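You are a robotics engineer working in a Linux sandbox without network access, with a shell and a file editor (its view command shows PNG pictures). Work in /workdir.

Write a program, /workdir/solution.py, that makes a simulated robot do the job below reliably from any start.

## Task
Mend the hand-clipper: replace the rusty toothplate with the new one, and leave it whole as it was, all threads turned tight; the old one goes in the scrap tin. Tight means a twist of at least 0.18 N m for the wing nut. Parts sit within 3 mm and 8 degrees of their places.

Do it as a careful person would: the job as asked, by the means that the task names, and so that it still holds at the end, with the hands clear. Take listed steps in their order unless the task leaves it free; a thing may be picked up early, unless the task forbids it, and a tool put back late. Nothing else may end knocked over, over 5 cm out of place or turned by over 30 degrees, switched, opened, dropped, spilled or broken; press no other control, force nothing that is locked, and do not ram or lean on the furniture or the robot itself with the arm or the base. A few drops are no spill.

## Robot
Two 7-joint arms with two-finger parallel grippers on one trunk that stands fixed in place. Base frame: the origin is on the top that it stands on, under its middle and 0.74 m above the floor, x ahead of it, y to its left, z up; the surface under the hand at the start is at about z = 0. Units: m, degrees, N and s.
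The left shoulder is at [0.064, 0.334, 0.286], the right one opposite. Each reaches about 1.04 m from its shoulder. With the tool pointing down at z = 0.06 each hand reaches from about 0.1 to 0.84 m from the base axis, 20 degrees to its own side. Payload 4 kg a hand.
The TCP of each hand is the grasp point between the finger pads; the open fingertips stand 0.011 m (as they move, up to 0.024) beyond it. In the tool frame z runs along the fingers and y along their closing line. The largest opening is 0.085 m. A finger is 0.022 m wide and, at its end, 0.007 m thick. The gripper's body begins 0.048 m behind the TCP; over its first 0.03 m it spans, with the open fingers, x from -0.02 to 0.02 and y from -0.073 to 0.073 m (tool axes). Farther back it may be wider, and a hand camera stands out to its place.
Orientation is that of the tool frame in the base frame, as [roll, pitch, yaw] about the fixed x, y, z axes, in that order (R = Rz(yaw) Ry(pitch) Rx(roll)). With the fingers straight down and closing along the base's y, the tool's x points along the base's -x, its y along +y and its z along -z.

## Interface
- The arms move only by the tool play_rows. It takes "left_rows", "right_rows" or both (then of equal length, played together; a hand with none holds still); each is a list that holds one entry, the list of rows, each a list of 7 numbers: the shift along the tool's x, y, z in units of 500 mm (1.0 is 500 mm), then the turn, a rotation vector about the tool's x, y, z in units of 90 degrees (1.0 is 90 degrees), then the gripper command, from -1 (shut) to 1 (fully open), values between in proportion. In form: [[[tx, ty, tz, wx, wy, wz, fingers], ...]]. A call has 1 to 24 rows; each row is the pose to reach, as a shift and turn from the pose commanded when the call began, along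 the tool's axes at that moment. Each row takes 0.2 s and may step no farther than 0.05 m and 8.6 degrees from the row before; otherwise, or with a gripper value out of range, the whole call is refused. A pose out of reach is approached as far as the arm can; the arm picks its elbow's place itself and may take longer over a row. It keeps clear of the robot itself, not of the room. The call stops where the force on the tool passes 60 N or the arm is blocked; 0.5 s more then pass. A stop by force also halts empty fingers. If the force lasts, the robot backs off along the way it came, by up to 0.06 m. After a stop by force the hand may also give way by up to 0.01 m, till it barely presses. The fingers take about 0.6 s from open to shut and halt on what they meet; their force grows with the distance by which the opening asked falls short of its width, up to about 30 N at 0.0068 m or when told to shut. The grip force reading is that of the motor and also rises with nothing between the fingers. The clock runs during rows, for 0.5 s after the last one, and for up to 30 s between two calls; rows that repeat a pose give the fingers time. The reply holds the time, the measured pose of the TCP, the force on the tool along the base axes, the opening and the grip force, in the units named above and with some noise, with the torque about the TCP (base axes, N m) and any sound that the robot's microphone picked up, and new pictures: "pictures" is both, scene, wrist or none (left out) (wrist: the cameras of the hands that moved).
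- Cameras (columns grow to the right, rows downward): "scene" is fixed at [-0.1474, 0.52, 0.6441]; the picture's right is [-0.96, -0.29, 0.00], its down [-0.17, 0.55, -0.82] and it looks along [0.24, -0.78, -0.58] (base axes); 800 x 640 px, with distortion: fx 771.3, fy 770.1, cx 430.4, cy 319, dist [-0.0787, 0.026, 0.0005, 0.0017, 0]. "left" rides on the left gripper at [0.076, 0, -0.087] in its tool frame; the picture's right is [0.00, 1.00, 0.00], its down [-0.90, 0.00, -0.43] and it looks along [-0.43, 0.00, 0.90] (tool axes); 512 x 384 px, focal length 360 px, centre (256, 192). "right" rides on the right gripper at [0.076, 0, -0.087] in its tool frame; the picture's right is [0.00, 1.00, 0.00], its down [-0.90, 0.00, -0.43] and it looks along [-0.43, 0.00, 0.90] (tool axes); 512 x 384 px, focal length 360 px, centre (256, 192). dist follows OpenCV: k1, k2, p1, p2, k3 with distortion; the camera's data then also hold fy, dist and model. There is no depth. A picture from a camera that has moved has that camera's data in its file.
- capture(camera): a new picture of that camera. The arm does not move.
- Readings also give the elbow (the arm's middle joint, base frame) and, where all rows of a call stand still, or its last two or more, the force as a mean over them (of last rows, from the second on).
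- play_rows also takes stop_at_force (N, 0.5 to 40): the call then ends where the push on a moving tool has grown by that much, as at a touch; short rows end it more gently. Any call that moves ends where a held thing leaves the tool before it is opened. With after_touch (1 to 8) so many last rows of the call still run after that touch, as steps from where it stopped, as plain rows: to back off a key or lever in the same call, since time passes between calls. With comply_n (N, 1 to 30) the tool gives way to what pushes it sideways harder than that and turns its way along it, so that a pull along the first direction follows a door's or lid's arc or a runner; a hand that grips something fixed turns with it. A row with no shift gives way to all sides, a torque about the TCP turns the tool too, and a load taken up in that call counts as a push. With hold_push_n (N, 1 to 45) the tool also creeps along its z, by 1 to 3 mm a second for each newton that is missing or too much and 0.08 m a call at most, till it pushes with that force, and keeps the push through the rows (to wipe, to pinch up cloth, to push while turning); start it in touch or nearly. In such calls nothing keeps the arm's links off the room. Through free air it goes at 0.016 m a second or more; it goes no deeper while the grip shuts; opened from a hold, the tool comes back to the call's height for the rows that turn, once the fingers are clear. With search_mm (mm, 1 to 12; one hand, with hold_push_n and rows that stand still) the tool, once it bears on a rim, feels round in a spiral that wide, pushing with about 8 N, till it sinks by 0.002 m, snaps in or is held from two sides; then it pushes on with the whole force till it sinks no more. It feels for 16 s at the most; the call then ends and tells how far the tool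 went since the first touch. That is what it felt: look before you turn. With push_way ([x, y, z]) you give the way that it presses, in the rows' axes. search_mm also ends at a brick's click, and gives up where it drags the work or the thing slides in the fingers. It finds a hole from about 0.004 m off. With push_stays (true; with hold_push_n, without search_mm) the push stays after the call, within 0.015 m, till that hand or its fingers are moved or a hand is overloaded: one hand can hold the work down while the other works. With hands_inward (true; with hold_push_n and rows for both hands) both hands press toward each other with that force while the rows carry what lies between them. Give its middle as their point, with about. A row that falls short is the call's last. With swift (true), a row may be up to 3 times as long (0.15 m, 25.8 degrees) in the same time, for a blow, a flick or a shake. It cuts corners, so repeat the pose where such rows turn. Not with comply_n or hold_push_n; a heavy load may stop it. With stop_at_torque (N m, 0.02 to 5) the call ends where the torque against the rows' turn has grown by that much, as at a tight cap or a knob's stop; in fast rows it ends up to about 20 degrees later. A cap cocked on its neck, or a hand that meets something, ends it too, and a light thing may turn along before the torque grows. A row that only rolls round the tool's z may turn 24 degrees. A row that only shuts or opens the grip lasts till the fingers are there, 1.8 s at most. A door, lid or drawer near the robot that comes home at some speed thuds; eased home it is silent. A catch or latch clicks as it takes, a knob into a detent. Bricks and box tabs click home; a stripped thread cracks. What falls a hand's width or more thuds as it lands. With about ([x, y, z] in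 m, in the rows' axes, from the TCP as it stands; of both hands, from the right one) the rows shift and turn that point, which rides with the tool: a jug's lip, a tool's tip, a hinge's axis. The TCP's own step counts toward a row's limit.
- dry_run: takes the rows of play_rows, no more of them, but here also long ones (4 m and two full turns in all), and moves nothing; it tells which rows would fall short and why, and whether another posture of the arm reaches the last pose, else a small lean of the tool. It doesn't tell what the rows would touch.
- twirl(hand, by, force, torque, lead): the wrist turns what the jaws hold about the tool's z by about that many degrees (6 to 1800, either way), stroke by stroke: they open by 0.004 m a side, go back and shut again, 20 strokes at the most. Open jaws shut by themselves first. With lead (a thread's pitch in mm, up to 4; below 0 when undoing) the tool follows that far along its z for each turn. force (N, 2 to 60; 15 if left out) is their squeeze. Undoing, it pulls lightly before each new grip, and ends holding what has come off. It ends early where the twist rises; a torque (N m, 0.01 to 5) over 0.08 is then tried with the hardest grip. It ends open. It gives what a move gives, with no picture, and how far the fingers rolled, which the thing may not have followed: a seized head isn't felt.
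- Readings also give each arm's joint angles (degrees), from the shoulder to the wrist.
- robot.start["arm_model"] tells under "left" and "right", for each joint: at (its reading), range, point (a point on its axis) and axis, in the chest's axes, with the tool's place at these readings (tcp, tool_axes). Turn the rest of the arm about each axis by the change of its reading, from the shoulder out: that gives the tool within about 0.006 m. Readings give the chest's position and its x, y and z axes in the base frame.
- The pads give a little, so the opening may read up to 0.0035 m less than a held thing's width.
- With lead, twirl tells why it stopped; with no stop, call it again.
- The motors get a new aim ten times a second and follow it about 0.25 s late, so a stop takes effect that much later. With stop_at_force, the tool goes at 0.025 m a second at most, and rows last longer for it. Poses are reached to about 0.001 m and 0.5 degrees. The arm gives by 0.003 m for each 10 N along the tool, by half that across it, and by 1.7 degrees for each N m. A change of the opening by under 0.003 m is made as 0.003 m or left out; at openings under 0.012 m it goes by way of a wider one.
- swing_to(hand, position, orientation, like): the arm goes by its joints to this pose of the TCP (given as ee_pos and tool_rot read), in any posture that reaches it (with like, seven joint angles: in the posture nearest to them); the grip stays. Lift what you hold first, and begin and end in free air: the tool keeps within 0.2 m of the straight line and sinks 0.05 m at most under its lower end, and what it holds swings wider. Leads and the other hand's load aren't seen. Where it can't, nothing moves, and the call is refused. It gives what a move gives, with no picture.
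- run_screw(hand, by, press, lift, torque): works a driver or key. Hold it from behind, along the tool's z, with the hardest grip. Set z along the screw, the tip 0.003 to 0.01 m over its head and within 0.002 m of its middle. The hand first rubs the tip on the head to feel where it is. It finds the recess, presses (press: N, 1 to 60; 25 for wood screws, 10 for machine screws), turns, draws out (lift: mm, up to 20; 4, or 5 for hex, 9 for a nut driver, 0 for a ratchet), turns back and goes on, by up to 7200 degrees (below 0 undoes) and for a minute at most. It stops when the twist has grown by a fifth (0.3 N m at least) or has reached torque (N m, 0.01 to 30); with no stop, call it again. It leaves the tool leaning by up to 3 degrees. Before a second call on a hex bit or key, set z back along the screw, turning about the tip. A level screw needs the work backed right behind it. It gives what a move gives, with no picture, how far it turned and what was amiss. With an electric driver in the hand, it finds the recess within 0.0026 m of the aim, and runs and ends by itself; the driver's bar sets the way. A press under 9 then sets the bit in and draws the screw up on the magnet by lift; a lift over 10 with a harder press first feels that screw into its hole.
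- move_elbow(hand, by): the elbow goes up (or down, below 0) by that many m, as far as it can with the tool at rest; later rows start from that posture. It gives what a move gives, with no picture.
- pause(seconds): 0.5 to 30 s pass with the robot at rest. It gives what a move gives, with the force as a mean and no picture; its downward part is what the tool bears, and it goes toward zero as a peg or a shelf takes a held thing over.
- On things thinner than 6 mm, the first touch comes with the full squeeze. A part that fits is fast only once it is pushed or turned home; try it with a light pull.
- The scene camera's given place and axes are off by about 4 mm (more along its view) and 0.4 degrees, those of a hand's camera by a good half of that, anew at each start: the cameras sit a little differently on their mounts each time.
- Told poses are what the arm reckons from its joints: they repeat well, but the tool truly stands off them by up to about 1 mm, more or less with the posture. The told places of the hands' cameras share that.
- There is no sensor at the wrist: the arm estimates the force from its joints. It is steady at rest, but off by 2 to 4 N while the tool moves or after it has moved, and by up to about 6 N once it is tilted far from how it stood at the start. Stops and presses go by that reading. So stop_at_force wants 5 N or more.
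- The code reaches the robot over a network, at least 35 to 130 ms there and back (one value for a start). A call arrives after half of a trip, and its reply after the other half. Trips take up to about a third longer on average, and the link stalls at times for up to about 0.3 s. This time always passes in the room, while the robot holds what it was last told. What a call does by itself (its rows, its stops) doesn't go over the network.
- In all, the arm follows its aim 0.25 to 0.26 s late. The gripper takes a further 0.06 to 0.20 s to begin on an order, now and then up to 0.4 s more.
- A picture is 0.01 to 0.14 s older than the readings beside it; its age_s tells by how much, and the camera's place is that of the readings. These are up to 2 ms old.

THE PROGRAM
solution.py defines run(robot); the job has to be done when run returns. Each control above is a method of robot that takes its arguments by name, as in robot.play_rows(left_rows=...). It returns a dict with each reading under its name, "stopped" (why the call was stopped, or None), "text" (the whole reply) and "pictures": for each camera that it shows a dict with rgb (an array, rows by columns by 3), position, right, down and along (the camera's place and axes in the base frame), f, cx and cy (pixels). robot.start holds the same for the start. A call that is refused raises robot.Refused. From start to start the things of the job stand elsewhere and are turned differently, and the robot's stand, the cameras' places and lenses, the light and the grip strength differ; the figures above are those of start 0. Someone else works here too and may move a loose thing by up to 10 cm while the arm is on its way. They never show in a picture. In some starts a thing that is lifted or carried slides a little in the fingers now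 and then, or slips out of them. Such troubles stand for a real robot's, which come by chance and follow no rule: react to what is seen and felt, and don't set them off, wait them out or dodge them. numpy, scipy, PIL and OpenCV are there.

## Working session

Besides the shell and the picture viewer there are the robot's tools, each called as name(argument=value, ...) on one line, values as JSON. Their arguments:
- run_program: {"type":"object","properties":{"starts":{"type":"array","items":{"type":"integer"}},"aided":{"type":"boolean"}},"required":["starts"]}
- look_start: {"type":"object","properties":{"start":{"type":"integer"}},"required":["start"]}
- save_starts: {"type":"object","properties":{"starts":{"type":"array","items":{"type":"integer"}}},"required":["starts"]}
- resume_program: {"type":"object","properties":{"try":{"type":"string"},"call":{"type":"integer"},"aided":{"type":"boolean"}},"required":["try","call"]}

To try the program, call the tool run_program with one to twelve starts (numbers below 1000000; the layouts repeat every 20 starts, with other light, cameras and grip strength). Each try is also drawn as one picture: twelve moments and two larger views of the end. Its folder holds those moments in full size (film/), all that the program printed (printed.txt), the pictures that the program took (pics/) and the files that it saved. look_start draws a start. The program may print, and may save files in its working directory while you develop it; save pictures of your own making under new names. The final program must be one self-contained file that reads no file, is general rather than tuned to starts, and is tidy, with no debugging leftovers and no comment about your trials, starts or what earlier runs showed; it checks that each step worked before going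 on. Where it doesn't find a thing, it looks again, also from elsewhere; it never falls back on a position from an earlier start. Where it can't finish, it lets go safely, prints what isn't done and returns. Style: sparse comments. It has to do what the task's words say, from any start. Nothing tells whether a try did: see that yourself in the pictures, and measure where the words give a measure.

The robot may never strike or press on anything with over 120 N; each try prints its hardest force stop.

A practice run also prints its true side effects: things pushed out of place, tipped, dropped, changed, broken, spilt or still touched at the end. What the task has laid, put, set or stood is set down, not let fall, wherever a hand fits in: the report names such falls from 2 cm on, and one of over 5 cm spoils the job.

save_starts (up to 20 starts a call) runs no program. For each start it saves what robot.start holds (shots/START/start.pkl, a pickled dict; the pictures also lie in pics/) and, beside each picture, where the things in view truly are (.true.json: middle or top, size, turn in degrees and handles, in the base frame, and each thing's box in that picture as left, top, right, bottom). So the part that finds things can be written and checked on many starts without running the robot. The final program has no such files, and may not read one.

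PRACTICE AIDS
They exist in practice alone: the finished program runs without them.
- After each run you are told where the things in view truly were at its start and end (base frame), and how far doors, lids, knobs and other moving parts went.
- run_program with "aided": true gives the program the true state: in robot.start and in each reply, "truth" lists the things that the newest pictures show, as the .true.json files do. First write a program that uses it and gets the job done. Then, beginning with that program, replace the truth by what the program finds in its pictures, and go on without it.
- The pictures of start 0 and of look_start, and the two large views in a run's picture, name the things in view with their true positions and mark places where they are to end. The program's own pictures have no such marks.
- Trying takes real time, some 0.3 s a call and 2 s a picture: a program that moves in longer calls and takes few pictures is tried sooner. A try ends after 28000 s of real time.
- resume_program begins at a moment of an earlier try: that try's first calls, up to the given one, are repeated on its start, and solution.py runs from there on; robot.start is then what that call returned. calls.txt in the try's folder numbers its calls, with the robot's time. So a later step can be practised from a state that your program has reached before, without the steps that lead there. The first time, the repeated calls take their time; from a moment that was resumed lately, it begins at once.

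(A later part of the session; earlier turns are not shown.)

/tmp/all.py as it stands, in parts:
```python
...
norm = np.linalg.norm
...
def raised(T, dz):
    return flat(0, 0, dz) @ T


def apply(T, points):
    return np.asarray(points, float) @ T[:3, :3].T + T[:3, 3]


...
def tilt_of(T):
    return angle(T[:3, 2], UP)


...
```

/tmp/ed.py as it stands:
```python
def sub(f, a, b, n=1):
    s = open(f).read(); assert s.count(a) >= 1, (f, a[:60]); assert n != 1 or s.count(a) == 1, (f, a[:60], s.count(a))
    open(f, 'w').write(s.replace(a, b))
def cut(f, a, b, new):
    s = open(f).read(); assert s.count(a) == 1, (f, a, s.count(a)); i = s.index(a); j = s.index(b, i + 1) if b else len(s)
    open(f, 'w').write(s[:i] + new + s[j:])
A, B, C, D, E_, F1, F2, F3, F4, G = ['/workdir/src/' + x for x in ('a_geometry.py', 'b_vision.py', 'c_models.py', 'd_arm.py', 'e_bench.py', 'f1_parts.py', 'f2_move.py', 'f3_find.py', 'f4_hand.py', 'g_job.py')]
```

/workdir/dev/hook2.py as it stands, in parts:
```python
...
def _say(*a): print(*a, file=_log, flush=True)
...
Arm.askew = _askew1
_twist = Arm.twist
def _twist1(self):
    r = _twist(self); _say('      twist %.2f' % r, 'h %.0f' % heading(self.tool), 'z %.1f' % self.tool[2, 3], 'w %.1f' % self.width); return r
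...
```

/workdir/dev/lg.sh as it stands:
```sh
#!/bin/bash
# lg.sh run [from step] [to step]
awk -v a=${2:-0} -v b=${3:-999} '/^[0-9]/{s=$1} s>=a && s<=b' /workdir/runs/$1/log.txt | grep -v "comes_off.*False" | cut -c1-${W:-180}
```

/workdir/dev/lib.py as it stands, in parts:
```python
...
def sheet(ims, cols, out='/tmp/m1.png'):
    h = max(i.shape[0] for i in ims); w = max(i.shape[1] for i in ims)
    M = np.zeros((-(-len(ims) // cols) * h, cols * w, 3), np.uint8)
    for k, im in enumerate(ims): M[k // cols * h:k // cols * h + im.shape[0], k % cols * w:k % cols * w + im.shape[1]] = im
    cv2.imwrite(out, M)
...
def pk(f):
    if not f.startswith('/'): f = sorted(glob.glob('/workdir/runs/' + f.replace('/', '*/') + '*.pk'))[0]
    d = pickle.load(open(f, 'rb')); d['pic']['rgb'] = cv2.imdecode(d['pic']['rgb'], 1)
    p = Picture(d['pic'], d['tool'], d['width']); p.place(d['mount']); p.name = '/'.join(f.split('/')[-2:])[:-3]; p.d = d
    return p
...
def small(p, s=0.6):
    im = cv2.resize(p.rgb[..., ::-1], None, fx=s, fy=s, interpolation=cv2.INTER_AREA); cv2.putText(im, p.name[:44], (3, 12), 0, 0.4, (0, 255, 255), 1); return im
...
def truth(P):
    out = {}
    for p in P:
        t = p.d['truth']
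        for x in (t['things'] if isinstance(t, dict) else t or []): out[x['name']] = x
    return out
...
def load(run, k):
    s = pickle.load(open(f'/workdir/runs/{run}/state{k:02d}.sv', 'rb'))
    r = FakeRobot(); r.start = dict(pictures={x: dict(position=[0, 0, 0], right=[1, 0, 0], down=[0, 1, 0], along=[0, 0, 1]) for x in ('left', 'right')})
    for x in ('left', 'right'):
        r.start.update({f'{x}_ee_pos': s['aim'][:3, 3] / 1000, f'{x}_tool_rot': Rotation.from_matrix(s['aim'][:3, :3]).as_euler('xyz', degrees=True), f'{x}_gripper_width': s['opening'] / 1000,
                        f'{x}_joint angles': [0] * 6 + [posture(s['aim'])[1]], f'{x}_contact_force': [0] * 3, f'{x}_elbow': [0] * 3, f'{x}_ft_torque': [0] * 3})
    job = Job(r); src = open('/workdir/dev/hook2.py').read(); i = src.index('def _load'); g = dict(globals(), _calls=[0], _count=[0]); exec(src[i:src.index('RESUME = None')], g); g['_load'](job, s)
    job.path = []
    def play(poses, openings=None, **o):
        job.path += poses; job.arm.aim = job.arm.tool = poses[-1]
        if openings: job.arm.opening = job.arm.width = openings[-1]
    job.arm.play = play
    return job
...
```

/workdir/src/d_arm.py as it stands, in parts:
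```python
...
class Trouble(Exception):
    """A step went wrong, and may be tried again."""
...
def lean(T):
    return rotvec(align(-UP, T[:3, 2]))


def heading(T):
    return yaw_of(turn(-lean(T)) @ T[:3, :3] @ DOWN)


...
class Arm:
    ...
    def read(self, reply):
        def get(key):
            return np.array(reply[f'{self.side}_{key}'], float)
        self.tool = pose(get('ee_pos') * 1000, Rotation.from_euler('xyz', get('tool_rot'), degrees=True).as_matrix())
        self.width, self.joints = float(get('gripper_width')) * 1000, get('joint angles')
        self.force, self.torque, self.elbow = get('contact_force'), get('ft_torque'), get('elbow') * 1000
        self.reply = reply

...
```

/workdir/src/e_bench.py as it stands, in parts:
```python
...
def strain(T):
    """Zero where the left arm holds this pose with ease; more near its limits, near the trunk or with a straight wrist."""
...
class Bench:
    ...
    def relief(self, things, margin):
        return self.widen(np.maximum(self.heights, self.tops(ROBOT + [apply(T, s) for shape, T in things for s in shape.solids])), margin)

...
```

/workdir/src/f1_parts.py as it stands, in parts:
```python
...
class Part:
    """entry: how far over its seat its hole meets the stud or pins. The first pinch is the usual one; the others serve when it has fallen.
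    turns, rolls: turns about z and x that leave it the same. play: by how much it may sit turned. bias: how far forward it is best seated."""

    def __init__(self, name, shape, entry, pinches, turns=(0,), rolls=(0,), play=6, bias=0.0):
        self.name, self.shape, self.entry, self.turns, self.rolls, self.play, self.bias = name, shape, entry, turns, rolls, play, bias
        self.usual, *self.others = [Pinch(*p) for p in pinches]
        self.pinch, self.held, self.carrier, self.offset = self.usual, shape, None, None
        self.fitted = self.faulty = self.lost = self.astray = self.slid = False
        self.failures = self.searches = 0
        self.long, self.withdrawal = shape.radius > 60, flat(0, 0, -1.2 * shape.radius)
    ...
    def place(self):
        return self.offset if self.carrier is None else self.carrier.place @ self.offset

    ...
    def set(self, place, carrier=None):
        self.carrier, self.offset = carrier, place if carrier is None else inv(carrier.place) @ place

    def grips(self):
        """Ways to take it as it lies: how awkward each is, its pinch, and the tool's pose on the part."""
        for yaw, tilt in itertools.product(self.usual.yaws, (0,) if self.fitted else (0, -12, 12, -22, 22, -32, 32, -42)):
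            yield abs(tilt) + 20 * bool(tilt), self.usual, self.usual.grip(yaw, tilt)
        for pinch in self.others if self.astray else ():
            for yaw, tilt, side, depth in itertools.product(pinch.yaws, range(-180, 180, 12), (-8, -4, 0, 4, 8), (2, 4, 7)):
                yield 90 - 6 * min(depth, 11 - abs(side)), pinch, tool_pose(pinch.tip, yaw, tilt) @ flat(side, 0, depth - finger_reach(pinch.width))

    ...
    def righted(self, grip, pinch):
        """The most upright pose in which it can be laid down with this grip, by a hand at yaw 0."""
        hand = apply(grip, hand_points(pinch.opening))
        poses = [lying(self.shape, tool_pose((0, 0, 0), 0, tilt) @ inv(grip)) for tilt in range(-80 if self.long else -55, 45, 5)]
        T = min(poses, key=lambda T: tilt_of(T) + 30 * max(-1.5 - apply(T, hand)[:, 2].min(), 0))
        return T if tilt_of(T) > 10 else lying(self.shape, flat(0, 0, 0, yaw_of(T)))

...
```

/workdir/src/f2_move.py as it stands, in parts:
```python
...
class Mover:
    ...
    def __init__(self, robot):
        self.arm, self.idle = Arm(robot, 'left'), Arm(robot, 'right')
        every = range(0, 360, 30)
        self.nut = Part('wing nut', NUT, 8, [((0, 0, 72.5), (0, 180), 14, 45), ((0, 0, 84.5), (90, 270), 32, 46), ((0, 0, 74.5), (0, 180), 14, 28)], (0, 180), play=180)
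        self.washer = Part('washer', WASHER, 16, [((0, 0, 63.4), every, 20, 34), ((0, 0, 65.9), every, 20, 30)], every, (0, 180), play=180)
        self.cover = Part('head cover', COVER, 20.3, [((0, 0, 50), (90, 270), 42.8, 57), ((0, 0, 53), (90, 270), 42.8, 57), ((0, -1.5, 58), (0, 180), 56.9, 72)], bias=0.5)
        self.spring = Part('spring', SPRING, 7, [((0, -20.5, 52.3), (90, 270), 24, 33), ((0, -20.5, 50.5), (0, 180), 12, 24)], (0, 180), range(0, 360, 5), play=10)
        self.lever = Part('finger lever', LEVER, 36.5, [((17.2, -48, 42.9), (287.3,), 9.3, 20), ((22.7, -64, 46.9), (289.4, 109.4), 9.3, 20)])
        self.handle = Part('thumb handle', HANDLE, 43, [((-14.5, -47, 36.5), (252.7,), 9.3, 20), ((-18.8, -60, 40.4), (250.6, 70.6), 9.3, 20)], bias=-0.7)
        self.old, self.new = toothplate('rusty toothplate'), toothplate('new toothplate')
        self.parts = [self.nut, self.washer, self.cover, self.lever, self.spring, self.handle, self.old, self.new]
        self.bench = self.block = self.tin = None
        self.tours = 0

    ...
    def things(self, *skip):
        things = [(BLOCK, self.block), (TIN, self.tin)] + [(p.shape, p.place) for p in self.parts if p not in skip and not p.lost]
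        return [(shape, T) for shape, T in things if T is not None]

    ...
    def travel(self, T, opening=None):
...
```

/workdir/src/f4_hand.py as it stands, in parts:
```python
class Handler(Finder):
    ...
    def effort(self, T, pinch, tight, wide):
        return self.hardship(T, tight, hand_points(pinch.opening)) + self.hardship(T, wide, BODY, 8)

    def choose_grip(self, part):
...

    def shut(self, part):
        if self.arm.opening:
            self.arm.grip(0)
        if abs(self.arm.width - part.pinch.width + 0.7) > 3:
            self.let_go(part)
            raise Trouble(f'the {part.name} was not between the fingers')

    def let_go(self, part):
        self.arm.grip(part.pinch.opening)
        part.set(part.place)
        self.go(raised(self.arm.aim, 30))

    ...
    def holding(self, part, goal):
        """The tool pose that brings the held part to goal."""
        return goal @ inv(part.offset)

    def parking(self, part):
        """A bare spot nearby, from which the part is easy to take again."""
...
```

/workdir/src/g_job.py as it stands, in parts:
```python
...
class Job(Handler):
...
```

```bash
cd /workdir; W=200 dev/lg.sh 028_start23 | grep -v "regard\|block\|twist\|stop_at_torque\|play .* None at" | head -150
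```

```text
14 find the thumb handle | call 248 t 380 cpu 0
      discern #47 thumb handle [ 282.24 -265.49   20.  ] 130 score 0.52 cpu 210 [ 254.44 -251.46   40.82] yaw 38 tilt 175 ([0.256, -0.25, 0.039], 178.0, 179, [0.028, 0.049])
   t390 recover #47 thumb handle (242.7 -184.5 83.4 y37.8 t175.2) w85.3 None   fitted False astray True
15 pick up the thumb handle | call 257 t 390 cpu 212
   t422 choose_grip #47 thumb handle (242.7 -184.5 83.4 y37.8 t175.2) w85.3 (256.4 -240.3 65.6 y-94.6 t155.5)   pinch 9.3 lean [-24.3   -2.95   0.  ]
   t428 spot #48 thumb handle (242.5 -184.6 83.4 y37.9 t175.2) w85.3 True  score 0.62
   t428 choose_grip #48 thumb handle (242.5 -184.6 83.4 y37.9 t175.2) w85.3 (256.3 -240.3 65.6 y-94.5 t155.5)   pinch 9.3 lean [-24.29  -3.01   0.  ]
   t440 pick #49 thumb handle (242.4 -184.8 130.6 y38.6 t175.6) w9.5 None  score 0.47
16 lay the thumb handle aside | call 269 t 440 cpu 214
   t441 parking #49 thumb handle (243.0 -184.6 130.6 y38.6 t175.5) w9.5 (501.5 88.6 130.9 y158.1 t75.8)  
      play {'stop_at_force': 5} touch at [520.4 113.8  78. ] goal [520.47 113.78  73.4 ] F [ 1.2 -2.   1.6] tq [-0.31  0.26  0.57] q7 -133.7 []
   t454 set_down #50 thumb handle (501.5 88.6 130.9 y158.1 t75.8) w20.0 None  
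17 find the thumb handle | call 279 t 458 cpu 215
      discern #54 thumb handle [528.22  24.18   8.  ] 96.88785457030218 score 0.62 cpu 19 [509.83  36.16   8.96] yaw -36 tilt 177 ([0.51, 0.035, 0.006], 57.0, 177, [-0.007, 0.019])
   t476 recover #54 thumb handle (573.7 17.3 53.7 y-35.6 t177.2) w85.3 None   fitted False astray True
18 pick up the thumb handle | call 291 t 476 cpu 235
      askew False elbow off 67 roll off -13 [  3.6  40.1 -20.5  95.1 -17.7  39.2  84.2] (527.5 56.0 121.4 y91.1 t154.3)
   t499 choose_grip #54 thumb handle (573.7 17.3 53.7 y-35.6 t177.2) w85.3 (509.9 33.8 29.6 y-24.8 t154.7)   pinch 9.3 lean [ -8.18 -23.89   0.  ]
   t504 spot #55 thumb handle (572.5 17.1 53.7 y-35.5 t177.2) w85.3 True  score 0.57
   t504 choose_grip #55 thumb handle (572.5 17.1 53.7 y-35.5 t177.2) w85.3 (512.4 32.7 30.1 y-35.1 t166.6)   pinch 9.3 lean [ -5.47 -12.2    0.  ]
   t515 pick #56 thumb handle (573.0 16.8 101.4 y-32.2 t177.3) w9.5 None  score 0.43
19 lay the thumb handle aside | call 302 t 515 cpu 236
   t516 parking #56 thumb handle (572.9 16.7 101.1 y-32.2 t177.3) w9.5 (492.5 73.6 13.0 y-24.2 t88.0)  
      play {'stop_at_force': 5} touch at [508.8  88.9  76.7] goal [509.43  88.62  67.45] F [ 0.4 -2.7  1.6] tq [-0.1   0.23  0.6 ] q7 -104.9 []
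   t534 set_down #57 thumb handle (492.5 73.6 13.0 y-24.2 t88.0) w20.0 None  
20 find the thumb handle | call 314 t 538 cpu 237
      discern #61 thumb handle [477.24 167.08   8.  ] 96.88785457030218 score 0.52 cpu 44 [490.23 168.87   8.47] yaw -116 tilt 179 ([0.489, 0.17, 0.006], -93.0, 177, [-0.007, 0.019])
   t552 recover #61 thumb handle (425.0 154.6 51.9 y-115.6 t178.8) w84.8 None   fitted False astray True
21 pick up the thumb handle | call 323 t 552 cpu 282
   t584 choose_grip #61 thumb handle (425.0 154.6 51.9 y-115.6 t178.8) w84.8 (488.8 171.5 28.0 y-166.2 t155.0)   pinch 9.3 lean [-6.58 24.15  0.  ]
   t589 spot #62 thumb handle (424.0 154.7 51.9 y-115.5 t178.8) w84.8 True  score 0.58
   t589 choose_grip #62 thumb handle (424.0 154.7 51.9 y-115.5 t178.8) w84.8 (487.8 171.7 28.0 y-166.1 t155.0)   pinch 9.3 lean [-6.62 24.14  0.  ]
   t597 pick #63 thumb handle (424.0 154.1 98.3 y-122.8 t178.8) w9.5 None  score 0.26
22 lay the thumb handle aside | call 331 t 597 cpu 283
   t598 parking #63 thumb handle (424.1 153.9 98.0 y-122.7 t178.8) w9.5 (503.5 132.3 4.5 y-24.5 t75.9)  
      play {'stop_at_force': 5} touch at [507.6 135.7  72.8] goal [508.03 136.    67.28] F [ 0.7 -2.8  1.6] tq [-0.11  0.29  0.72] q7 -121.0 []
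   t609 set_down #64 thumb handle (503.5 132.3 4.5 y-24.5 t75.9) w20.0 None  
23 find the thumb handle | call 341 t 613 cpu 284
      discern #68 thumb handle [521.44 110.09   8.  ] 96.88785457030218 score 0.56 cpu 16 [522.23 129.03   8.23] yaw -108 tilt 174 ([0.522, 0.129, 0.006], -9.0, 177, [-0.007, 0.019])
   t626 recover #68 thumb handle (533.8 64.4 53.2 y-108.2 t173.9) w85.3 None   fitted False astray True
24 pick up the thumb handle | call 350 t 626 cpu 300
      askew False elbow off 61 roll off -12 [ 15.8  40.3 -19.5  86.2  15.1  55.8  50.5] (521.0 89.1 124.4 y180.0 t179.7)
   t644 choose_grip #68 thumb handle (533.8 64.4 53.2 y-108.2 t173.9) w85.3 (520.3 134.0 29.0 y-95.7 t141.5)   pinch 9.3 lean [-38.48  -2.36   0.  ]
   t652 spot #69 thumb handle (533.3 65.1 53.2 y-108.6 t173.9) w85.3 True  score 0.53
   t652 choose_grip #69 thumb handle (533.3 65.1 53.2 y-108.6 t173.9) w85.3 (520.4 134.8 29.0 y-96.1 t141.5)   pinch 9.3 lean [-38.49  -2.08   0.  ]
   t664 pick #70 thumb handle (532.1 64.5 99.3 y-112.0 t173.9) w9.5 None  score 0.27
25 lay the thumb handle aside | call 363 t 664 cpu 302
   t664 parking #70 thumb handle (532.3 64.6 99.4 y-110.5 t173.8) w9.5 (503.8 201.3 -4.2 y2.2 t63.7)  
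      play {'stop_at_force': 5} touch at [501.9 187.3  68. ] goal [502.31 188.02  62.97] F [ 0.2 -0.5  1.5] tq [-0.26  0.28  0.24] q7 -127.0 []
   t676 set_down #71 thumb handle (503.8 201.3 -4.2 y2.2 t63.7) w20.0 None  
=== HANDLE False
```

```bash
cd /workdir; cat > /tmp/a1.py <<'E'
exec(open('/workdir/dev/lib.py').read())
P=[pk(f'028_start23/{n:03d}') for n in (49,50,51,57,58,64,65,71)]
sheet([small(p,0.7) for p in P],4)
E
python /tmp/a1.py; ls runs/028_start23/film
```

```text
00_379s.png
01_421s.png
02_447s.png
03_447s.png
04_474s.png
05_504s.png
06_531s.png
07_584s.png
08_615s.png
09_615s.png
10_650s.png
11_681s.png
```

View /workdir/runs/028_start23/film.png

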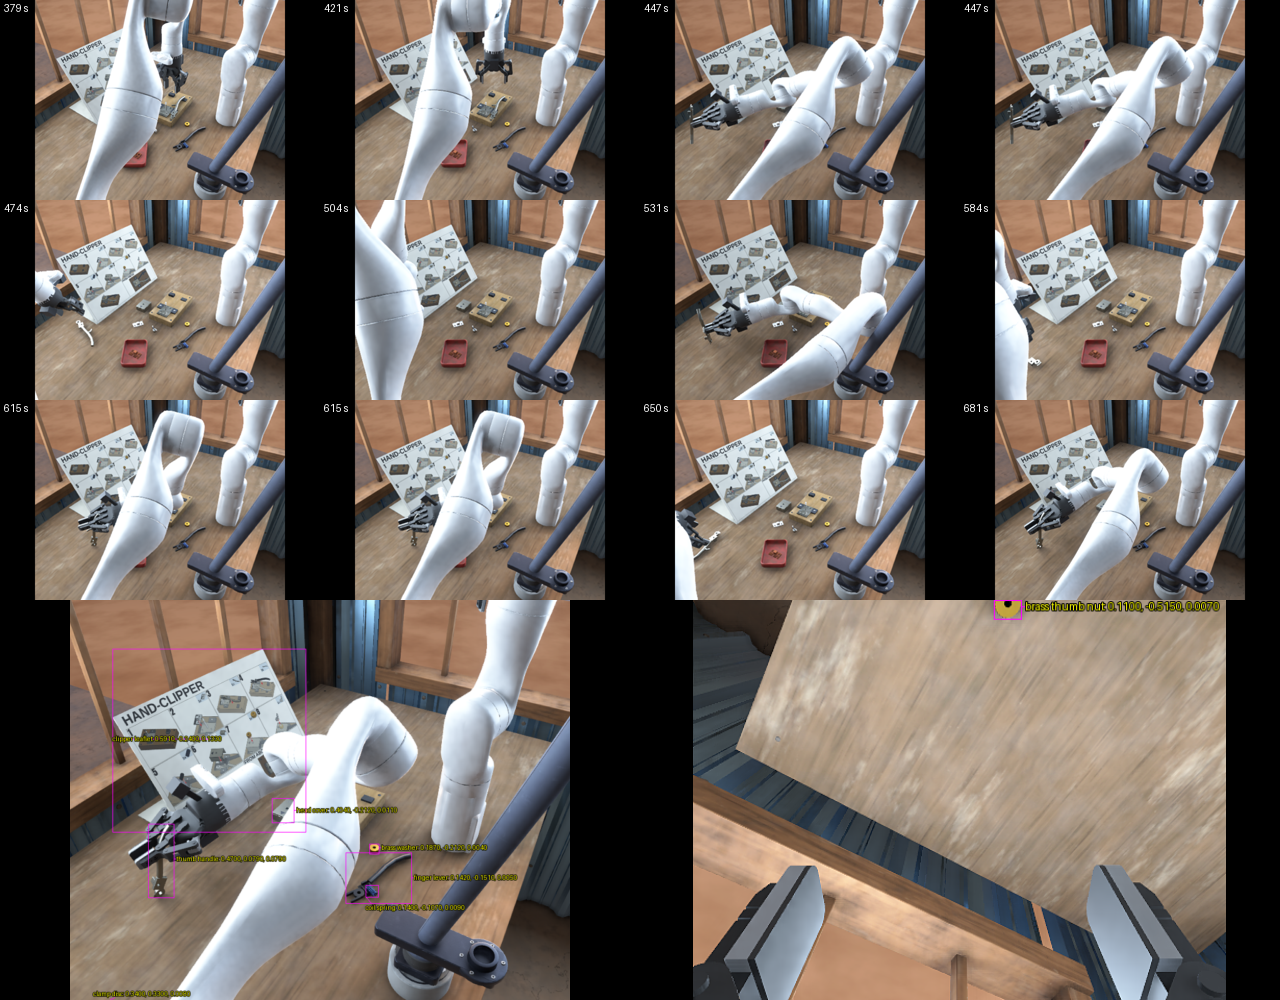

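```bash
cd /workdir; cat > /tmp/e.py <<'E'
exec(open('/tmp/ed.py').read())
sub(F2,"((22.7, -64, 46.9), (289.4, 109.4), 9.3, 20)])","((22.7, -64, 46.9), (289.4, 109.4), 9.3, 20),\n                                                          ((32.3, -121, 46.9), (267, 87), 9.3, 20)])")
sub(F2,"((-18.8, -60, 40.4), (250.6, 70.6), 9.3, 20)], bias=-0.7)","((-18.8, -60, 40.4), (250.6, 70.6), 9.3, 20),\n                                                         ((-30.3, -121, 40.4), (272, 92), 9.3, 20)], bias=-0.7)")
sub(F1,"        for pinch in self.others if self.astray else ():\n","        others = [self.others[int(tilt_of(self.place) > 70)]] if self.long else self.others\n        for pinch in others if self.astray else ():\n")
sub(F1,"The first pinch is the usual one; the others serve when it has fallen.","The first pinch is the usual one; the others serve when it has fallen\n    (a long part is turned over by its tail).")
E
python /tmp/e.py
cat > /tmp/a5.py <<'E'
exec(open('/workdir/dev/lib.py').read())
for r,k in [('027_start23',k) for k in (15,18,21)]+[('028_start23',k) for k in (18,21,24)]:
    job=load(r,k); h=job.handle
    if k==21 and r[2]=='8':
        tight,wide=job.bench.relief(job.things(h),3),job.bench.relief(job.things(h),12); best={}
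        for cost,pinch,grip in h.grips():
            T=h.place@grip
            if norm(lean(T))<58:
                key=(round(heading(T)),tuple(lean(T).round()))
                o=(round(cost+job.effort(T,pinch,tight,wide)),cost,round(strain(T)),round(tilt_of(h.righted(grip,pinch))))
                best[key]=min(best.get(key,o),o)
        for kk,v in best.items(): print('      ',kk[0],np.array(kk[1]),v)
    t0=time.time(); T=job.choose_grip(h); print('grip',T[:3,3],lean(T),heading(T),'strain',strain(T),time.time()-t0)
    job.arm.aim=job.arm.tool=T; h.set(h.place,job.arm); job.arm.aim=job.arm.tool=raised(T,50)
    t0=time.time(); g=job.parking(h); S=job.holding(h,g); print('   ',tilt_of(g),apply(g,h.shape.middle),S[:3,3],lean(S),heading(S),strain(S),time.time()-t0)
    job.travel(raised(S,30)); print('   ',len(job.path), max(p[2,3] for p in job.path), max(strain(p) for p in job.path))
E
python /tmp/a5.py
```

```text
grip [ 267.46 -299.88   60.78] [-25.4    6.15   0.  ] -92.95686977397808 strain 0 0.593982458114624
    80.99999999999999 [428.    28.    76.99] [421.59  45.47  26.61] [-62.93  40.8    0.  ] 57.043130226021916 0 0.12939858436584473
    40 124.77585067173636 0.2988061395942121
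grip [385.73 -51.69  28.  ] [23.89 -2.69  0.  ] 73.1257533343207 strain 0 0.6765410900115967
    76.0 [548.   100.    76.19] [512.91  87.53 128.19] [ 54.69 -58.39   0.  ] -136.87424666567932 0 0.862023115158081
    31 172.18767214312408 0
grip [474.43 -99.78  31.13] [ -1.04 -40.94   0.  ] -47.75051220937698 strain 13.841476283640993 0.36655163764953613
    74.00000000000001 [488.   172.    75.77] [499.24 158.31  21.49] [ 66.67 -21.34   0.  ] -107.75051220937698 0 0.36646032333374023
    75 305.13089762199104 15.540274095670178
grip [452.88  58.57  27.47] [ -9.56 -10.37   0.  ] -34.72751108796918 strain 5.2671708209581425 0.5100851058959961
    88.00000000000001 [524.   112.    77.47] [499.18 102.32 135.59] [ 65.75 -45.57   0.  ] -124.72751108796919 0 0.19154644012451172
    48 165.58983914406252 11.331395409159427
       175 [0. 1. 0.] (48, 48, 0, 100)
       175 [ 1. 13.  0.] (48, 48, 0, 88)
       175 [ 2. 25.  0.] (1004, 72, 0, 76)
       175 [ 3. 37.  0.] (2056, 48, 4, 64)
       175 [ 4. 49.  0.] (2282, 48, 117, 52)
       175 [ -4. -47.   0.] (194, 66, 64, 92)
       175 [ -3. -35.   0.] (152, 66, 43, 104)
       175 [ -2. -23.   0.] (94, 48, 18, 116)
       175 [ -1. -11.   0.] (48, 48, 0, 112)
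       -5 [0. 1. 0.] (53, 48, 3, 105)
       -5 [ -1. -11.   0.] (48, 48, 0, 98)
       -5 [ -2. -23.   0.] (94, 48, 18, 86)
       -5 [ -3. -35.   0.] (175, 66, 54, 74)
       -5 [ -4. -47.   0.] (237, 78, 74, 62)
       -5 [ 4. 49.  0.] (2291, 48, 121, 92)
       -5 [ 3. 37.  0.] (2068, 48, 10, 104)
       -5 [ 2. 25.  0.] (1017, 72, 6, 116)
       -5 [ 1. 13.  0.] (59, 48, 5, 117)
grip [546.65 178.95  27.22] [ 1.3  13.11  0.  ] 175.17252733330318 strain 0 0.5681195259094238
    88.00000000000001 [500.   172.    77.47] [474.76 161.79 131.65] [ 65.67 -45.69   0.  ] -124.82747266669685 0 0.0712428092956543
    22 161.6506081320135 0
grip [520.78 192.85  28.04] [-38.77  11.17   0.  ] -99.03714124218882 strain 0 0.6210684776306152
    64.00000000000001 [524.   136.    71.58] [481.94 107.76 115.67] [ 62.14 -50.39   0.  ] -129.03714124218882 0 0.039016008377075195
    21 145.66577243173117 13.57594753453077
```

```bash
cd /workdir; cat > /tmp/e.py <<'E'
exec(open('/tmp/ed.py').read())
sub(F1,'''        T = min(poses, key=lambda T: tilt_of(T) + 30 * max(-1.5 - apply(T, hand)[:, 2].min(), 0))
''','''        poses = [T for T in poses if not self.long or apply(T, self.shape.middle)[2] < apply(T, pinch.tip)[2] + 20]
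        T = min(poses, key=lambda T: tilt_of(T) + 30 * max(-1.5 - apply(T, hand)[:, 2].min(), 0))
''')
E
python /tmp/e.py; python /tmp/a5.py | grep -v "^      "; dev/build.sh -
```

```text
grip [ 267.37 -303.01   62.39] [-1.41  4.78  0.  ] 86.04593611157537 strain 0 0.6070981025695801
    100.0 [512.   112.    75.76] [493.37 110.99 129.72] [ 66.36 -44.68   0.  ] -123.95406388842466 0 0.8178954124450684
    39 159.72091076635658 0
grip [385.73 -51.69  28.  ] [23.89 -2.69  0.  ] 73.1257533343207 strain 0 0.6737256050109863
    76.0 [548.   100.    76.19] [512.91  87.53 128.19] [ 54.69 -58.39   0.  ] -136.87424666567932 0 0.8904433250427246
    31 172.18767214312408 0
grip [ 475.01 -100.67   31.71] [ 17.   -23.57   0.  ] -41.522398007119335 strain 0 0.3677792549133301
    152.0 [428.    40.    34.19] [436.02   4.83  79.92] [-39.19   7.99   0.  ] -101.52239800711934 0 0.06008028984069824
    66 305.9232283008282 13.689296708685276
grip [452.88  58.57  27.47] [ -9.56 -10.37   0.  ] -34.72751108796918 strain 5.2671708209581425 0.5395889282226562
    88.00000000000001 [524.   112.    77.47] [499.18 102.32 135.59] [ 65.75 -45.57   0.  ] -124.72751108796919 0 0.20506596565246582
    48 165.58983914406252 11.331395409159427
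grip [546.65 178.95  27.22] [ 1.3  13.11  0.  ] 175.17252733330318 strain 0 0.523780107498169
    88.00000000000001 [500.   172.    77.47] [474.76 161.79 131.65] [ 65.67 -45.69   0.  ] -124.82747266669685 0 0.0762472152709961
    22 161.6506081320135 0
grip [520.78 192.85  28.04] [-38.77  11.17   0.  ] -99.03714124218882 strain 0 0.5748443603515625
    64.00000000000001 [524.   136.    71.58] [481.94 107.76 115.67] [ 62.14 -50.39   0.  ] -129.03714124218882 0 0.03615546226501465
    21 145.66577243173117 13.57594753453077
```

run_program(starts=[44], aided=true)

```text
start 44: the program ran to its end; ended at 687 s after 460 calls; force stops 0; side effects: none; picture: runs/029_start44/film.png
truly, at the start (base frame, m): new toothplate middle [0.148, -0.025, 0.007], turned -39.0 degrees; thumb handle middle [0.222, -0.179, 0.044], turned 0.0 degrees; finger lever middle [0.253, -0.174, 0.047], turned 0.0 degrees; head cover middle [0.24, -0.116, 0.051], turned 0.0 degrees; brass washer middle [0.24, -0.115, 0.066], turned 0.0 degrees; wing nut middle [0.24, -0.115, 0.079], turned 0.0 degrees; rusty toothplate middle [0.24, -0.093, 0.042], turned 0.0 degrees; clipper leaflet middle [0.425, -0.278, 0.133], turned -93.0 degrees; scrap tin middle [0.27, 0.155, 0.012], turned -90.0 degrees
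truly, at the end (base frame, m): new toothplate middle [0.239, -0.093, 0.042], turned 0.0 degrees; thumb handle middle [0.222, -0.18, 0.044], turned 0.0 degrees; finger lever middle [0.252, -0.173, 0.047], turned -1.0 degrees; head cover middle [0.24, -0.116, 0.051], turned 0.0 degrees; brass washer middle [0.24, -0.114, 0.065], turned -10.0 degrees; wing nut middle [0.24, -0.115, 0.079], turned 95.0 degrees; rusty toothplate middle [0.27, 0.154, 0.011], turned 0.0 degrees; scrap tin top [0.27, 0.155, 0.004], turned -90.0 degrees; clipper leaflet middle [0.425, -0.278, 0.133], turned -93.0 degrees; scrap tin middle [0.27, 0.155, 0.012], turned -90.0 degrees
unscrew the wing nut: the wing nut was not between the fingers
The clipper is mended.
steps 29
```

```bash
cd /workdir; W=170 dev/lg.sh 029_start44 | grep -v "regard\|  block\|twist\|stop_at_torque\|play .* None at\|spot.*True\|parking\|set_down" | head -120
```

```text
0 find the things | call 0 t 0 cpu 0
   t33 find_tin #7  w85.2 True  
   t59 find_tin #11  w85.2 True  
   t59 search #11 new toothplate (133.8 -42.1 -35.0 y-38.3 t0.0) w85.2 True  
1 unscrew the wing nut | call 36 t 59 cpu 19
   TROUBLE Trouble('the wing nut was not between the fingers') call 78 at (239.5 -115.2 135.0 y89.8 t179.9) lution.py", line 1176, in shut
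2 unscrew the wing nut | call 80 t 177 cpu 20
   t218 comes_off #13  w14.1 True dz 0.40 
3 lay the wing nut aside | call 101 t 219 cpu 20
      play {'stop_at_force': 5} touch at [236.7  -7.   29.9] goal [236.06  -7.7   21.59] F [-0.4  0.2  2.5] tq [ 0.19 -0.04 -0.01] q7 -41.5 []
4 take off the washer | call 110 t 227 cpu 21
   t238 pick #18 washer (239.2 -115.7 20.0 y1.1 t0.2) w20.1 None  score 0.58
5 lay the washer aside | call 120 t 238 cpu 21
      play {'stop_at_force': 5} touch at [ 140.3 -115.3   27. ] goal [ 140.52 -115.7    19.61] F [ 1.8 -1.2  1.6] tq [ 0.3   0.38 -0.27] q7 -64.3 []
6 take off the head cover | call 130 t 247 cpu 21
   t258 pick #22 head cover (240.2 -116.1 24.7 y0.0 t0.1) w42.9 None  score 0.55
7 lay the head cover aside | call 139 t 258 cpu 22
      play {'stop_at_force': 5} touch at [308.5   5.7  32.3] goal [307.67   6.01  25.03] F [-0.1  0.8  2.7] tq [ 0.11  0.1  -0.1 ] q7 -132.0 []
8 take off the finger lever | call 149 t 268 cpu 22
   t281 pick #26 finger lever (240.3 -115.9 41.0 y0.8 t0.3) w9.6 None  score 0.48
9 lay the finger lever aside | call 160 t 281 cpu 23
      play {'stop_at_force': 5} touch at [ 191.2 -320.3   25.7] goal [ 190.72 -320.52   18.76] F [0.4 0.2 1.5] tq [ 0.12 -0.08 -0.09] q7 -40.8 []
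10 take off the thumb handle | call 170 t 296 cpu 25
   t309 pick #30 thumb handle (239.6 -115.0 47.9 y-0.4 t0.2) w9.6 None  score 0.50
11 lay the thumb handle aside | call 179 t 309 cpu 25
      play {'stop_at_force': 5} touch at [396.3  70.8  26.2] goal [395.58  70.69  19.26] F [ 1.3 -0.2  1.2] tq [ 0.16  0.17 -0.15] q7 -92.8 []
12 take off the rusty toothplate | call 190 t 320 cpu 26
   t336 pick #34 rusty toothplate (239.5 -114.8 9.4 y-0.7 t0.3) w12.0 None  score 0.28
13 put the rusty toothplate in the tin | call 205 t 336 cpu 26
   t340 find_tin #35  w12.0 True  
      play {'stop_at_force': 5} touch at [269.9 151.7  34.4] goal [269.39 151.61  27.32] F [ 0.7 -0.8  0.3] tq [ 0.34  0.26 -0.19] q7 -107.0 []
   t349 find_tin #37  w85.2 True  
   t349 check_tin #37  w85.2 None  
14 pick up the new toothplate | call 217 t 349 cpu 30
   t364 pick #39 new toothplate (133.4 -42.6 -23.0 y-38.4 t0.2) w12.0 None  score 0.42
15 put on the new toothplate | call 228 t 364 cpu 30
   t378 press #41  w12.0 -0.01  
      play {'stop_at_force': 5} touch at [239.  -96.4  64.9] goal [239.55 -95.51  63.01] F [ 0.9 -1.2  2.5] tq [ 0.45  0.23 -0.15] q7 -142.6 []
   t380 press #41  w12.0 -0.11  
16 pick up the thumb handle | call 248 t 383 cpu 31
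   t394 pick #44 thumb handle (410.5 117.8 -23.1 y-0.1 t0.2) w9.6 None  score 0.62
17 put on the thumb handle | call 257 t 394 cpu 32
      play {'stop_at_force': 5} touch at [ 225.1 -161.9   61.3] goal [ 225.21 -161.36   59.44] F [1.3 1.4 2. ] tq [ 0.03  0.26 -0.12] q7 -134.6 []
   t409 press #46  w9.6 -0.14  
      play {'stop_at_force': 5} touch at [ 225.4 -162.7   61.2] goal [ 225.21 -162.06   59.44] F [0.9 1.7 1.1] tq [ 0.01  0.25 -0.15] q7 -134.6 []
   t412 press #46  w9.6 -0.24  
18 pick up the finger lever | call 276 t 415 cpu 32
   t430 pick #49 finger lever (230.3 -352.3 -29.0 y-149.2 t0.1) w9.6 None  score 0.57
19 put on the finger lever | call 289 t 430 cpu 33
      play {'stop_at_force': 5} touch at [ 256.1 -163.5   66.9] goal [ 256.83 -163.33   65.09] F [ 1.9 -0.1  1.4] tq [ 0.19  0.41 -0.09] q7 -154.1 []
   t447 press #51  w9.6 -0.19  
20 pick up the head cover | call 304 t 451 cpu 34
      askew False elbow off 65 roll off 16 [  82.6   41.8   24.9   85.3  -19.6   57.  -159.8] (257.0 -163.1 116.0 y-72.8 t179.8)
   t462 pick #54 head cover (308.6 4.8 -28.6 y0.1 t0.1) w42.9 None  score 0.57
21 put on the head cover | call 314 t 462 cpu 34
      play {'stop_at_force': 8} touch at [ 239.1 -115.    81. ] goal [ 239.34 -114.95   75.49] F [-0.6 -0.7  0.5] tq [ 0.38  0.01 -0.11] q7 -143.7 []
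   t475 press #56  w42.9 -0.69  
   t476 press #56  w42.9 -0.69  
22 pick up the washer | call 332 t 479 cpu 34
   t491 pick #59 washer (139.7 -115.3 -50.0 y41.3 t0.5) w18.9 None  score 0.75
23 put on the washer | call 343 t 491 cpu 35
      play {'stop_at_force': 5} touch at [ 240.1 -114.7   91.8] goal [ 239.68 -114.45   86.25] F [ 0.7 -0.3 -0.8] tq [ 0.32  0.   -0.07] q7 -117.8 []
   t504 press #61  w18.9 3.55  
   t507 press #61  w18.9 -0.65  
   t507 press #61  w18.9 -0.65  
24 pick up the wing nut | call 364 t 510 cpu 35
   t521 pick #64 wing nut (235.7 -6.5 -57.6 y-0.0 t0.1) w14.1 None  score 0.57
25 put on the wing nut | call 374 t 521 cpu 36
      play {'stop_at_force': 5} touch at [ 239.6 -115.   102.7] goal [ 239.78 -114.96   90.88] F [ 1.8 -1.2 -0.8] tq [ 0.02  0.48 -0.03] q7 -69.7 []
26 tighten the wing nut | call 392 t 540 cpu 36
27 look the work over | call 454 t 678 cpu 37
   t681 find_tin #68  w85.2 True  
   t681 check_tin #68  w85.2 None  
28 None | call 459 t 685 cpu 40
```

```bash
cd /workdir; awk '/^1 /,/^3 /' runs/029_start44/log.txt | cut -c1-190; grep twist runs/029_start44/log.txt; cat > /tmp/a1.py <<'E'
exec(open('/workdir/dev/lib.py').read())
P=[pk(f'029_start44/{n:03d}') for n in (12,13,14)]
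sheet([cv2.resize(p.rgb[130:330,156:356,::-1],None,fx=2,fy=2) for p in P],4)
for p in P: print([(t['name'],t['centre'],t['yaw'],t['tilt']) for t in truth([p]).values() if 'nut' in t['name']])
E
python /tmp/a1.py
```

```text
1 unscrew the wing nut | call 36 t 59 cpu 19
   t71 spot #12 wing nut (239.7 -115.1 0.9 y-0.6 t0.0) w85.2 True  score 0.56
   t117 comes_off #12  w13.2 False dz -0.35 
   t128 comes_off #12  w13.2 False dz -0.65 
   t138 comes_off #12  w13.2 False dz 0.00 
   t148 comes_off #12  w13.2 False dz 0.00 
   t158 comes_off #12  w13.2 False dz -0.20 
   t169 comes_off #12  w13.2 False dz 0.00 
   TROUBLE Trouble('the wing nut was not between the fingers') call 78 at (239.5 -115.2 135.0 y89.8 t179.9) lution.py", line 1176, in shut
      play {'stop_at_force': 20} None at [ 239.3 -115.3  134.7] goal [ 239.71 -115.06  135.  ] F [ 0.1 -0.8  1.3] tq [0.37 0.07 0.07] q7 70.9 []
2 unscrew the wing nut | call 80 t 177 cpu 20
   t183 spot #13 wing nut (239.8 -115.0 5.4 y-0.2 t0.0) w84.9 True  score 0.57
   t199 comes_off #13  w14.1 False dz 0.00 
   t209 comes_off #13  w14.1 False dz 0.00 
   t218 comes_off #13  w14.1 True dz 0.40 
3 lay the wing nut aside | call 101 t 219 cpu 20
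      twist -0.09 h 20 z 103.5 w 14.1
      twist 0.12 h 107 z 98.0 w 13.2
      twist 0.35 h 95 z 98.0 w 13.2
      twist 0.40 h 83 z 98.0 w 13.5
      twist 0.68 h 72 z 98.0 w 14.1
[('wing nut', [0.24, -0.115, 0.079], 0.0, 0)]
[('wing nut', [0.24, -0.115, 0.084], 1.0, 0)]
[('wing nut', [0.241, -0.115, 0.09], -180.0, 0)]
```

```bash
cd /workdir; cat > /tmp/e.py <<'E'
exec(open('/tmp/ed.py').read())
cut(F4,"    def shut(self, part):","    def let_go(",'''    def shut(self, part):
        for _ in range(3):
            if not self.arm.opening and abs(self.arm.width - part.pinch.width + 0.7) < 3:
                return
            self.arm.grip(0)
        self.let_go(part)
        raise Trouble(f'the {part.name} was not between the fingers')

''')
sub('/workdir/dev/hook2.py',"_twist = Arm.twist\n",'''_shut = Job.shut
def _shut1(self, part):
    if not self.arm.opening and abs(self.arm.width - part.pinch.width + 0.7) > 3: _say('      ODD WIDTH before shut', self.arm.width)
    return _shut(self, part)
Job.shut = _shut1
_twist = Arm.twist
''')
E
python /tmp/e.py; dev/build.sh -; cat > dev/sum.sh <<'E'
#!/bin/bash
for r in /workdir/runs/$1*; do echo "== $(basename $r): $(grep -c '^[0-9]' $r/log.txt) steps, last: $(grep '^[0-9]' $r/log.txt | tail -1)"
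grep -h "TROUBLE\|SLID\|ODD\|truth\|discern\|askew True\|Traceback\|Error\|short\|blocked\|choose_grip" $r/log.txt | cut -c1-${W:-200}
echo "   press: $(awk '/^[0-9]/{printf " |"} / press /{printf " %s", $NF}' $r/log.txt | sed 's/\( |\)\+/ |/g')"
echo "   twist: $(grep ' twist ' $r/log.txt | awk '{printf " %s", $2}')"
done
E
chmod +x dev/sum.sh; dev/sum.sh 029
```

```text
== 029_start44: 29 steps, last: 28 None | call 459 t 685 cpu 40
   TROUBLE Trouble('the wing nut was not between the fingers') call 78 at (239.5 -115.2 135.0 y89.8 t179.9) lution.py", line 1176, in shut
      regard #15 wing nut still 0.28 slid 0.51 d [0.15 0.15 1.46] [ 0.39  0.56 -0.1 ] SLID true-est [ 0.8  0.1 -1.5] tilt 0
   press:  | -0.01 -0.11 | -0.14 -0.24 | -0.19 | -0.69 -0.69 | 3.55 -0.65 -0.65 |
   twist:  -0.09 0.12 0.35 0.40 0.68
```

run_program(starts=[61,46,47,48,51,52], aided=true)

```text
start 61: the program ran to its end; ended at 723 s after 465 calls; force stops 0; side effects: none; picture: runs/030_start61/film.png
truly, at the start (base frame, m): new toothplate middle [0.169, -0.034, 0.007], turned 75.0 degrees; thumb handle middle [0.272, -0.229, 0.044], turned 0.0 degrees; finger lever middle [0.303, -0.224, 0.047], turned 0.0 degrees; head cover middle [0.29, -0.166, 0.051], turned 0.0 degrees; brass washer middle [0.29, -0.165, 0.066], turned 0.0 degrees; wing nut middle [0.29, -0.165, 0.079], turned 0.0 degrees; rusty toothplate middle [0.29, -0.143, 0.042], turned 0.0 degrees; scrap tin top [0.292, 0.005, 0.004], turned -91.0 degrees; clipper leaflet middle [0.515, -0.161, 0.133], turned -82.0 degrees; scrap tin middle [0.292, 0.005, 0.012], turned -91.0 degrees
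truly, at the end (base frame, m): new toothplate middle [0.29, -0.143, 0.042], turned 0.0 degrees; thumb handle middle [0.272, -0.23, 0.044], turned 1.0 degrees; finger lever middle [0.303, -0.225, 0.047], turned -1.0 degrees; head cover middle [0.289, -0.166, 0.051], turned 0.0 degrees; brass washer middle [0.29, -0.165, 0.065], turned 8.0 degrees; wing nut middle [0.29, -0.165, 0.079], turned 93.0 degrees; rusty toothplate middle [0.291, 0.007, 0.011], turned 0.0 degrees; scrap tin top [0.292, 0.005, 0.004], turned -91.0 degrees; clipper leaflet middle [0.515, -0.161, 0.133], turned -82.0 degrees; scrap tin middle [0.292, 0.005, 0.012], turned -91.0 degrees
unscrew the wing nut: the wing nut was not between the fingers
The clipper is mended.
steps 29

start 46: the program ran to its end; ended at 678 s after 437 calls; force stops 0; side effects: none; picture: runs/030_start46/film.png
truly, at the start (base frame, m): new toothplate middle [0.185, -0.056, 0.007], turned -154.0 degrees; thumb handle middle [0.272, -0.179, 0.044], turned 0.0 degrees; finger lever middle [0.303, -0.174, 0.047], turned 0.0 degrees; head cover middle [0.29, -0.116, 0.051], turned 0.0 degrees; brass washer middle [0.29, -0.115, 0.066], turned 0.0 degrees; wing nut middle [0.29, -0.115, 0.079], turned 0.0 degrees; rusty toothplate middle [0.29, -0.093, 0.042], turned 0.0 degrees; scrap tin top [0.338, 0.079, 0.004], turned 38.0 degrees; clipper leaflet middle [0.499, -0.223, 0.133], turned -91.0 degrees; scrap tin middle [0.338, 0.079, 0.012], turned 38.0 degrees
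truly, at the end (base frame, m): new toothplate middle [0.29, -0.093, 0.042], turned 0.0 degrees; thumb handle middle [0.273, -0.179, 0.044], turned 0.0 degrees; finger lever middle [0.303, -0.173, 0.047], turned 0.0 degrees; head cover middle [0.29, -0.116, 0.051], turned 0.0 degrees; brass washer middle [0.29, -0.115, 0.066], turned 23.0 degrees; wing nut middle [0.29, -0.115, 0.079], turned -55.0 degrees; rusty toothplate middle [0.338, 0.079, 0.011], turned 0.0 degrees; scrap tin top [0.338, 0.079, 0.004], turned 38.0 degrees; clipper leaflet middle [0.499, -0.223, 0.133], turned -91.0 degrees; scrap tin middle [0.338, 0.079, 0.012], turned 38.0 degrees
The clipper is mended.
steps 28

start 47: the program ran to its end; ended at 835 s after 521 calls; force stops 0; side effects: none; picture: runs/030_start47/film.png
truly, at the start (base frame, m): new toothplate middle [0.246, 0.014, 0.007], turned 151.0 degrees; thumb handle middle [0.272, -0.179, 0.044], turned 0.0 degrees; finger lever middle [0.303, -0.174, 0.047], turned 0.0 degrees; head cover middle [0.29, -0.116, 0.051], turned 0.0 degrees; brass washer middle [0.29, -0.115, 0.066], turned 0.0 degrees; wing nut middle [0.29, -0.115, 0.079], turned 0.0 degrees; rusty toothplate middle [0.29, -0.093, 0.042], turned 0.0 degrees; scrap tin top [0.22, 0.144, 0.004], turned -9.0 degrees; clipper leaflet middle [0.516, -0.17, 0.133], turned -86.0 degrees; scrap tin middle [0.22, 0.144, 0.012], turned -9.0 degrees
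truly, at the end (base frame, m): new toothplate middle [0.29, -0.094, 0.042], turned 0.0 degrees; thumb handle middle [0.272, -0.18, 0.044], turned 1.0 degrees; finger lever middle [0.303, -0.174, 0.047], turned 0.0 degrees; head cover middle [0.29, -0.117, 0.051], turned 0.0 degrees; brass washer middle [0.291, -0.115, 0.065], turned 22.0 degrees; wing nut middle [0.29, -0.115, 0.079], turned 96.0 degrees; rusty toothplate middle [0.222, 0.143, 0.011], turned -1.0 degrees; scrap tin top [0.22, 0.144, 0.004], turned -9.0 degrees; clipper leaflet middle [0.516, -0.17, 0.133], turned -86.0 degrees; scrap tin middle [0.22, 0.144, 0.012], turned -9.0 degrees
   SLIP at [ 291.  -116.7  120.6] t 534.9
put on the head cover: it slipped out of the fingers
The clipper is mended.
steps 29

start 48: the program ran to its end; ended at 708 s after 473 calls; force stops 0; side effects: none; picture: runs/030_start48/film.png
truly, at the start (base frame, m): new toothplate middle [0.094, 0.042, 0.007], turned 97.0 degrees; thumb handle middle [0.222, -0.179, 0.044], turned 0.0 degrees; finger lever middle [0.253, -0.174, 0.047], turned 0.0 degrees; head cover middle [0.24, -0.116, 0.051], turned 0.0 degrees; brass washer middle [0.24, -0.115, 0.066], turned 0.0 degrees; wing nut middle [0.24, -0.115, 0.079], turned 0.0 degrees; rusty toothplate middle [0.24, -0.093, 0.042], turned 0.0 degrees; scrap tin top [0.252, 0.082, 0.004], turned -92.0 degrees; clipper leaflet middle [0.445, -0.246, 0.133], turned -96.0 degrees; scrap tin middle [0.252, 0.082, 0.012], turned -92.0 degrees
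truly, at the end (base frame, m): new toothplate middle [0.24, -0.093, 0.042], turned 0.0 degrees; thumb handle middle [0.222, -0.18, 0.044], turned 0.0 degrees; finger lever middle [0.252, -0.175, 0.047], turned -1.0 degrees; head cover middle [0.24, -0.116, 0.051], turned 0.0 degrees; brass washer middle [0.24, -0.115, 0.065], turned -6.0 degrees; wing nut middle [0.24, -0.115, 0.079], turned 96.0 degrees; rusty toothplate middle [0.252, 0.082, 0.011], turned 0.0 degrees; scrap tin top [0.252, 0.082, 0.004], turned -92.0 degrees; clipper leaflet middle [0.445, -0.246, 0.133], turned -96.0 degrees; scrap tin middle [0.252, 0.082, 0.012], turned -92.0 degrees
The clipper is mended.
steps 30

start 51: the program ran to its end; ended at 695 s after 453 calls; force stops 0; side effects: none; picture: runs/030_start51/film.png
truly, at the start (base frame, m): new toothplate middle [0.168, -0.099, 0.007], turned 103.0 degrees; thumb handle middle [0.222, -0.279, 0.044], turned 0.0 degrees; finger lever middle [0.253, -0.274, 0.047], turned 0.0 degrees; head cover middle [0.24, -0.216, 0.051], turned 0.0 degrees; brass washer middle [0.24, -0.215, 0.066], turned 0.0 degrees; wing nut middle [0.24, -0.215, 0.079], turned 0.0 degrees; rusty toothplate middle [0.24, -0.193, 0.042], turned 0.0 degrees; scrap tin top [0.248, 0.017, 0.004], turned 151.0 degrees; clipper leaflet middle [0.536, -0.256, 0.133], turned -86.0 degrees; scrap tin middle [0.248, 0.017, 0.012], turned 151.0 degrees
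truly, at the end (base frame, m): new toothplate middle [0.241, -0.193, 0.042], turned 1.0 degrees; thumb handle middle [0.223, -0.28, 0.044], turned 1.0 degrees; finger lever middle [0.253, -0.275, 0.047], turned -1.0 degrees; head cover middle [0.24, -0.216, 0.051], turned 0.0 degrees; brass washer middle [0.24, -0.215, 0.065], turned 14.0 degrees; wing nut middle [0.24, -0.215, 0.079], turned -78.0 degrees; rusty toothplate middle [0.247, 0.017, 0.011], turned 0.0 degrees; scrap tin top [0.248, 0.017, 0.004], turned 151.0 degrees; clipper leaflet middle [0.536, -0.256, 0.133], turned -86.0 degrees; scrap tin middle [0.248, 0.017, 0.012], turned 151.0 degrees; brass thumb nut middle [0.06, -0.515, 0.007], turned -89.0 degrees
The clipper is mended.
steps 28

start 52: the program ran to its end; ended at 64 s after 29 calls; force stops 0; side effects: none; picture: runs/030_start52/film.png
truly, at the start (base frame, m): new toothplate middle [0.294, -0.041, 0.007], turned 70.0 degrees; thumb handle middle [0.272, -0.279, 0.044], turned 0.0 degrees; finger lever middle [0.303, -0.274, 0.047], turned 0.0 degrees; head cover middle [0.29, -0.216, 0.051], turned 0.0 degrees; brass washer middle [0.29, -0.215, 0.066], turned 0.0 degrees; wing nut middle [0.29, -0.215, 0.079], turned 0.0 degrees; scrap tin top [0.32, 0.055, 0.004], turned -90.0 degrees; clipper leaflet middle [0.516, -0.324, 0.133], turned -82.0 degrees; scrap tin middle [0.32, 0.055, 0.012], turned -90.0 degrees
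truly, at the end (base frame, m): new toothplate middle [0.294, -0.041, 0.007], turned 70.0 degrees; thumb handle middle [0.272, -0.279, 0.044], turned 0.0 degrees; finger lever middle [0.303, -0.274, 0.047], turned 0.0 degrees; head cover middle [0.29, -0.216, 0.051], turned 0.0 degrees; brass washer middle [0.29, -0.215, 0.066], turned 0.0 degrees; wing nut middle [0.29, -0.215, 0.079], turned 0.0 degrees; rusty toothplate middle [0.29, -0.193, 0.042], turned 0.0 degrees; scrap tin top [0.32, 0.055, 0.004], turned -90.0 degrees; brass thumb nut middle [0.11, -0.515, 0.007], turned -89.0 degrees; scrap tin middle [0.32, 0.055, 0.012], turned -90.0 degrees
find the things: the clipper or the tin is not to be seen
stopped at 1
```

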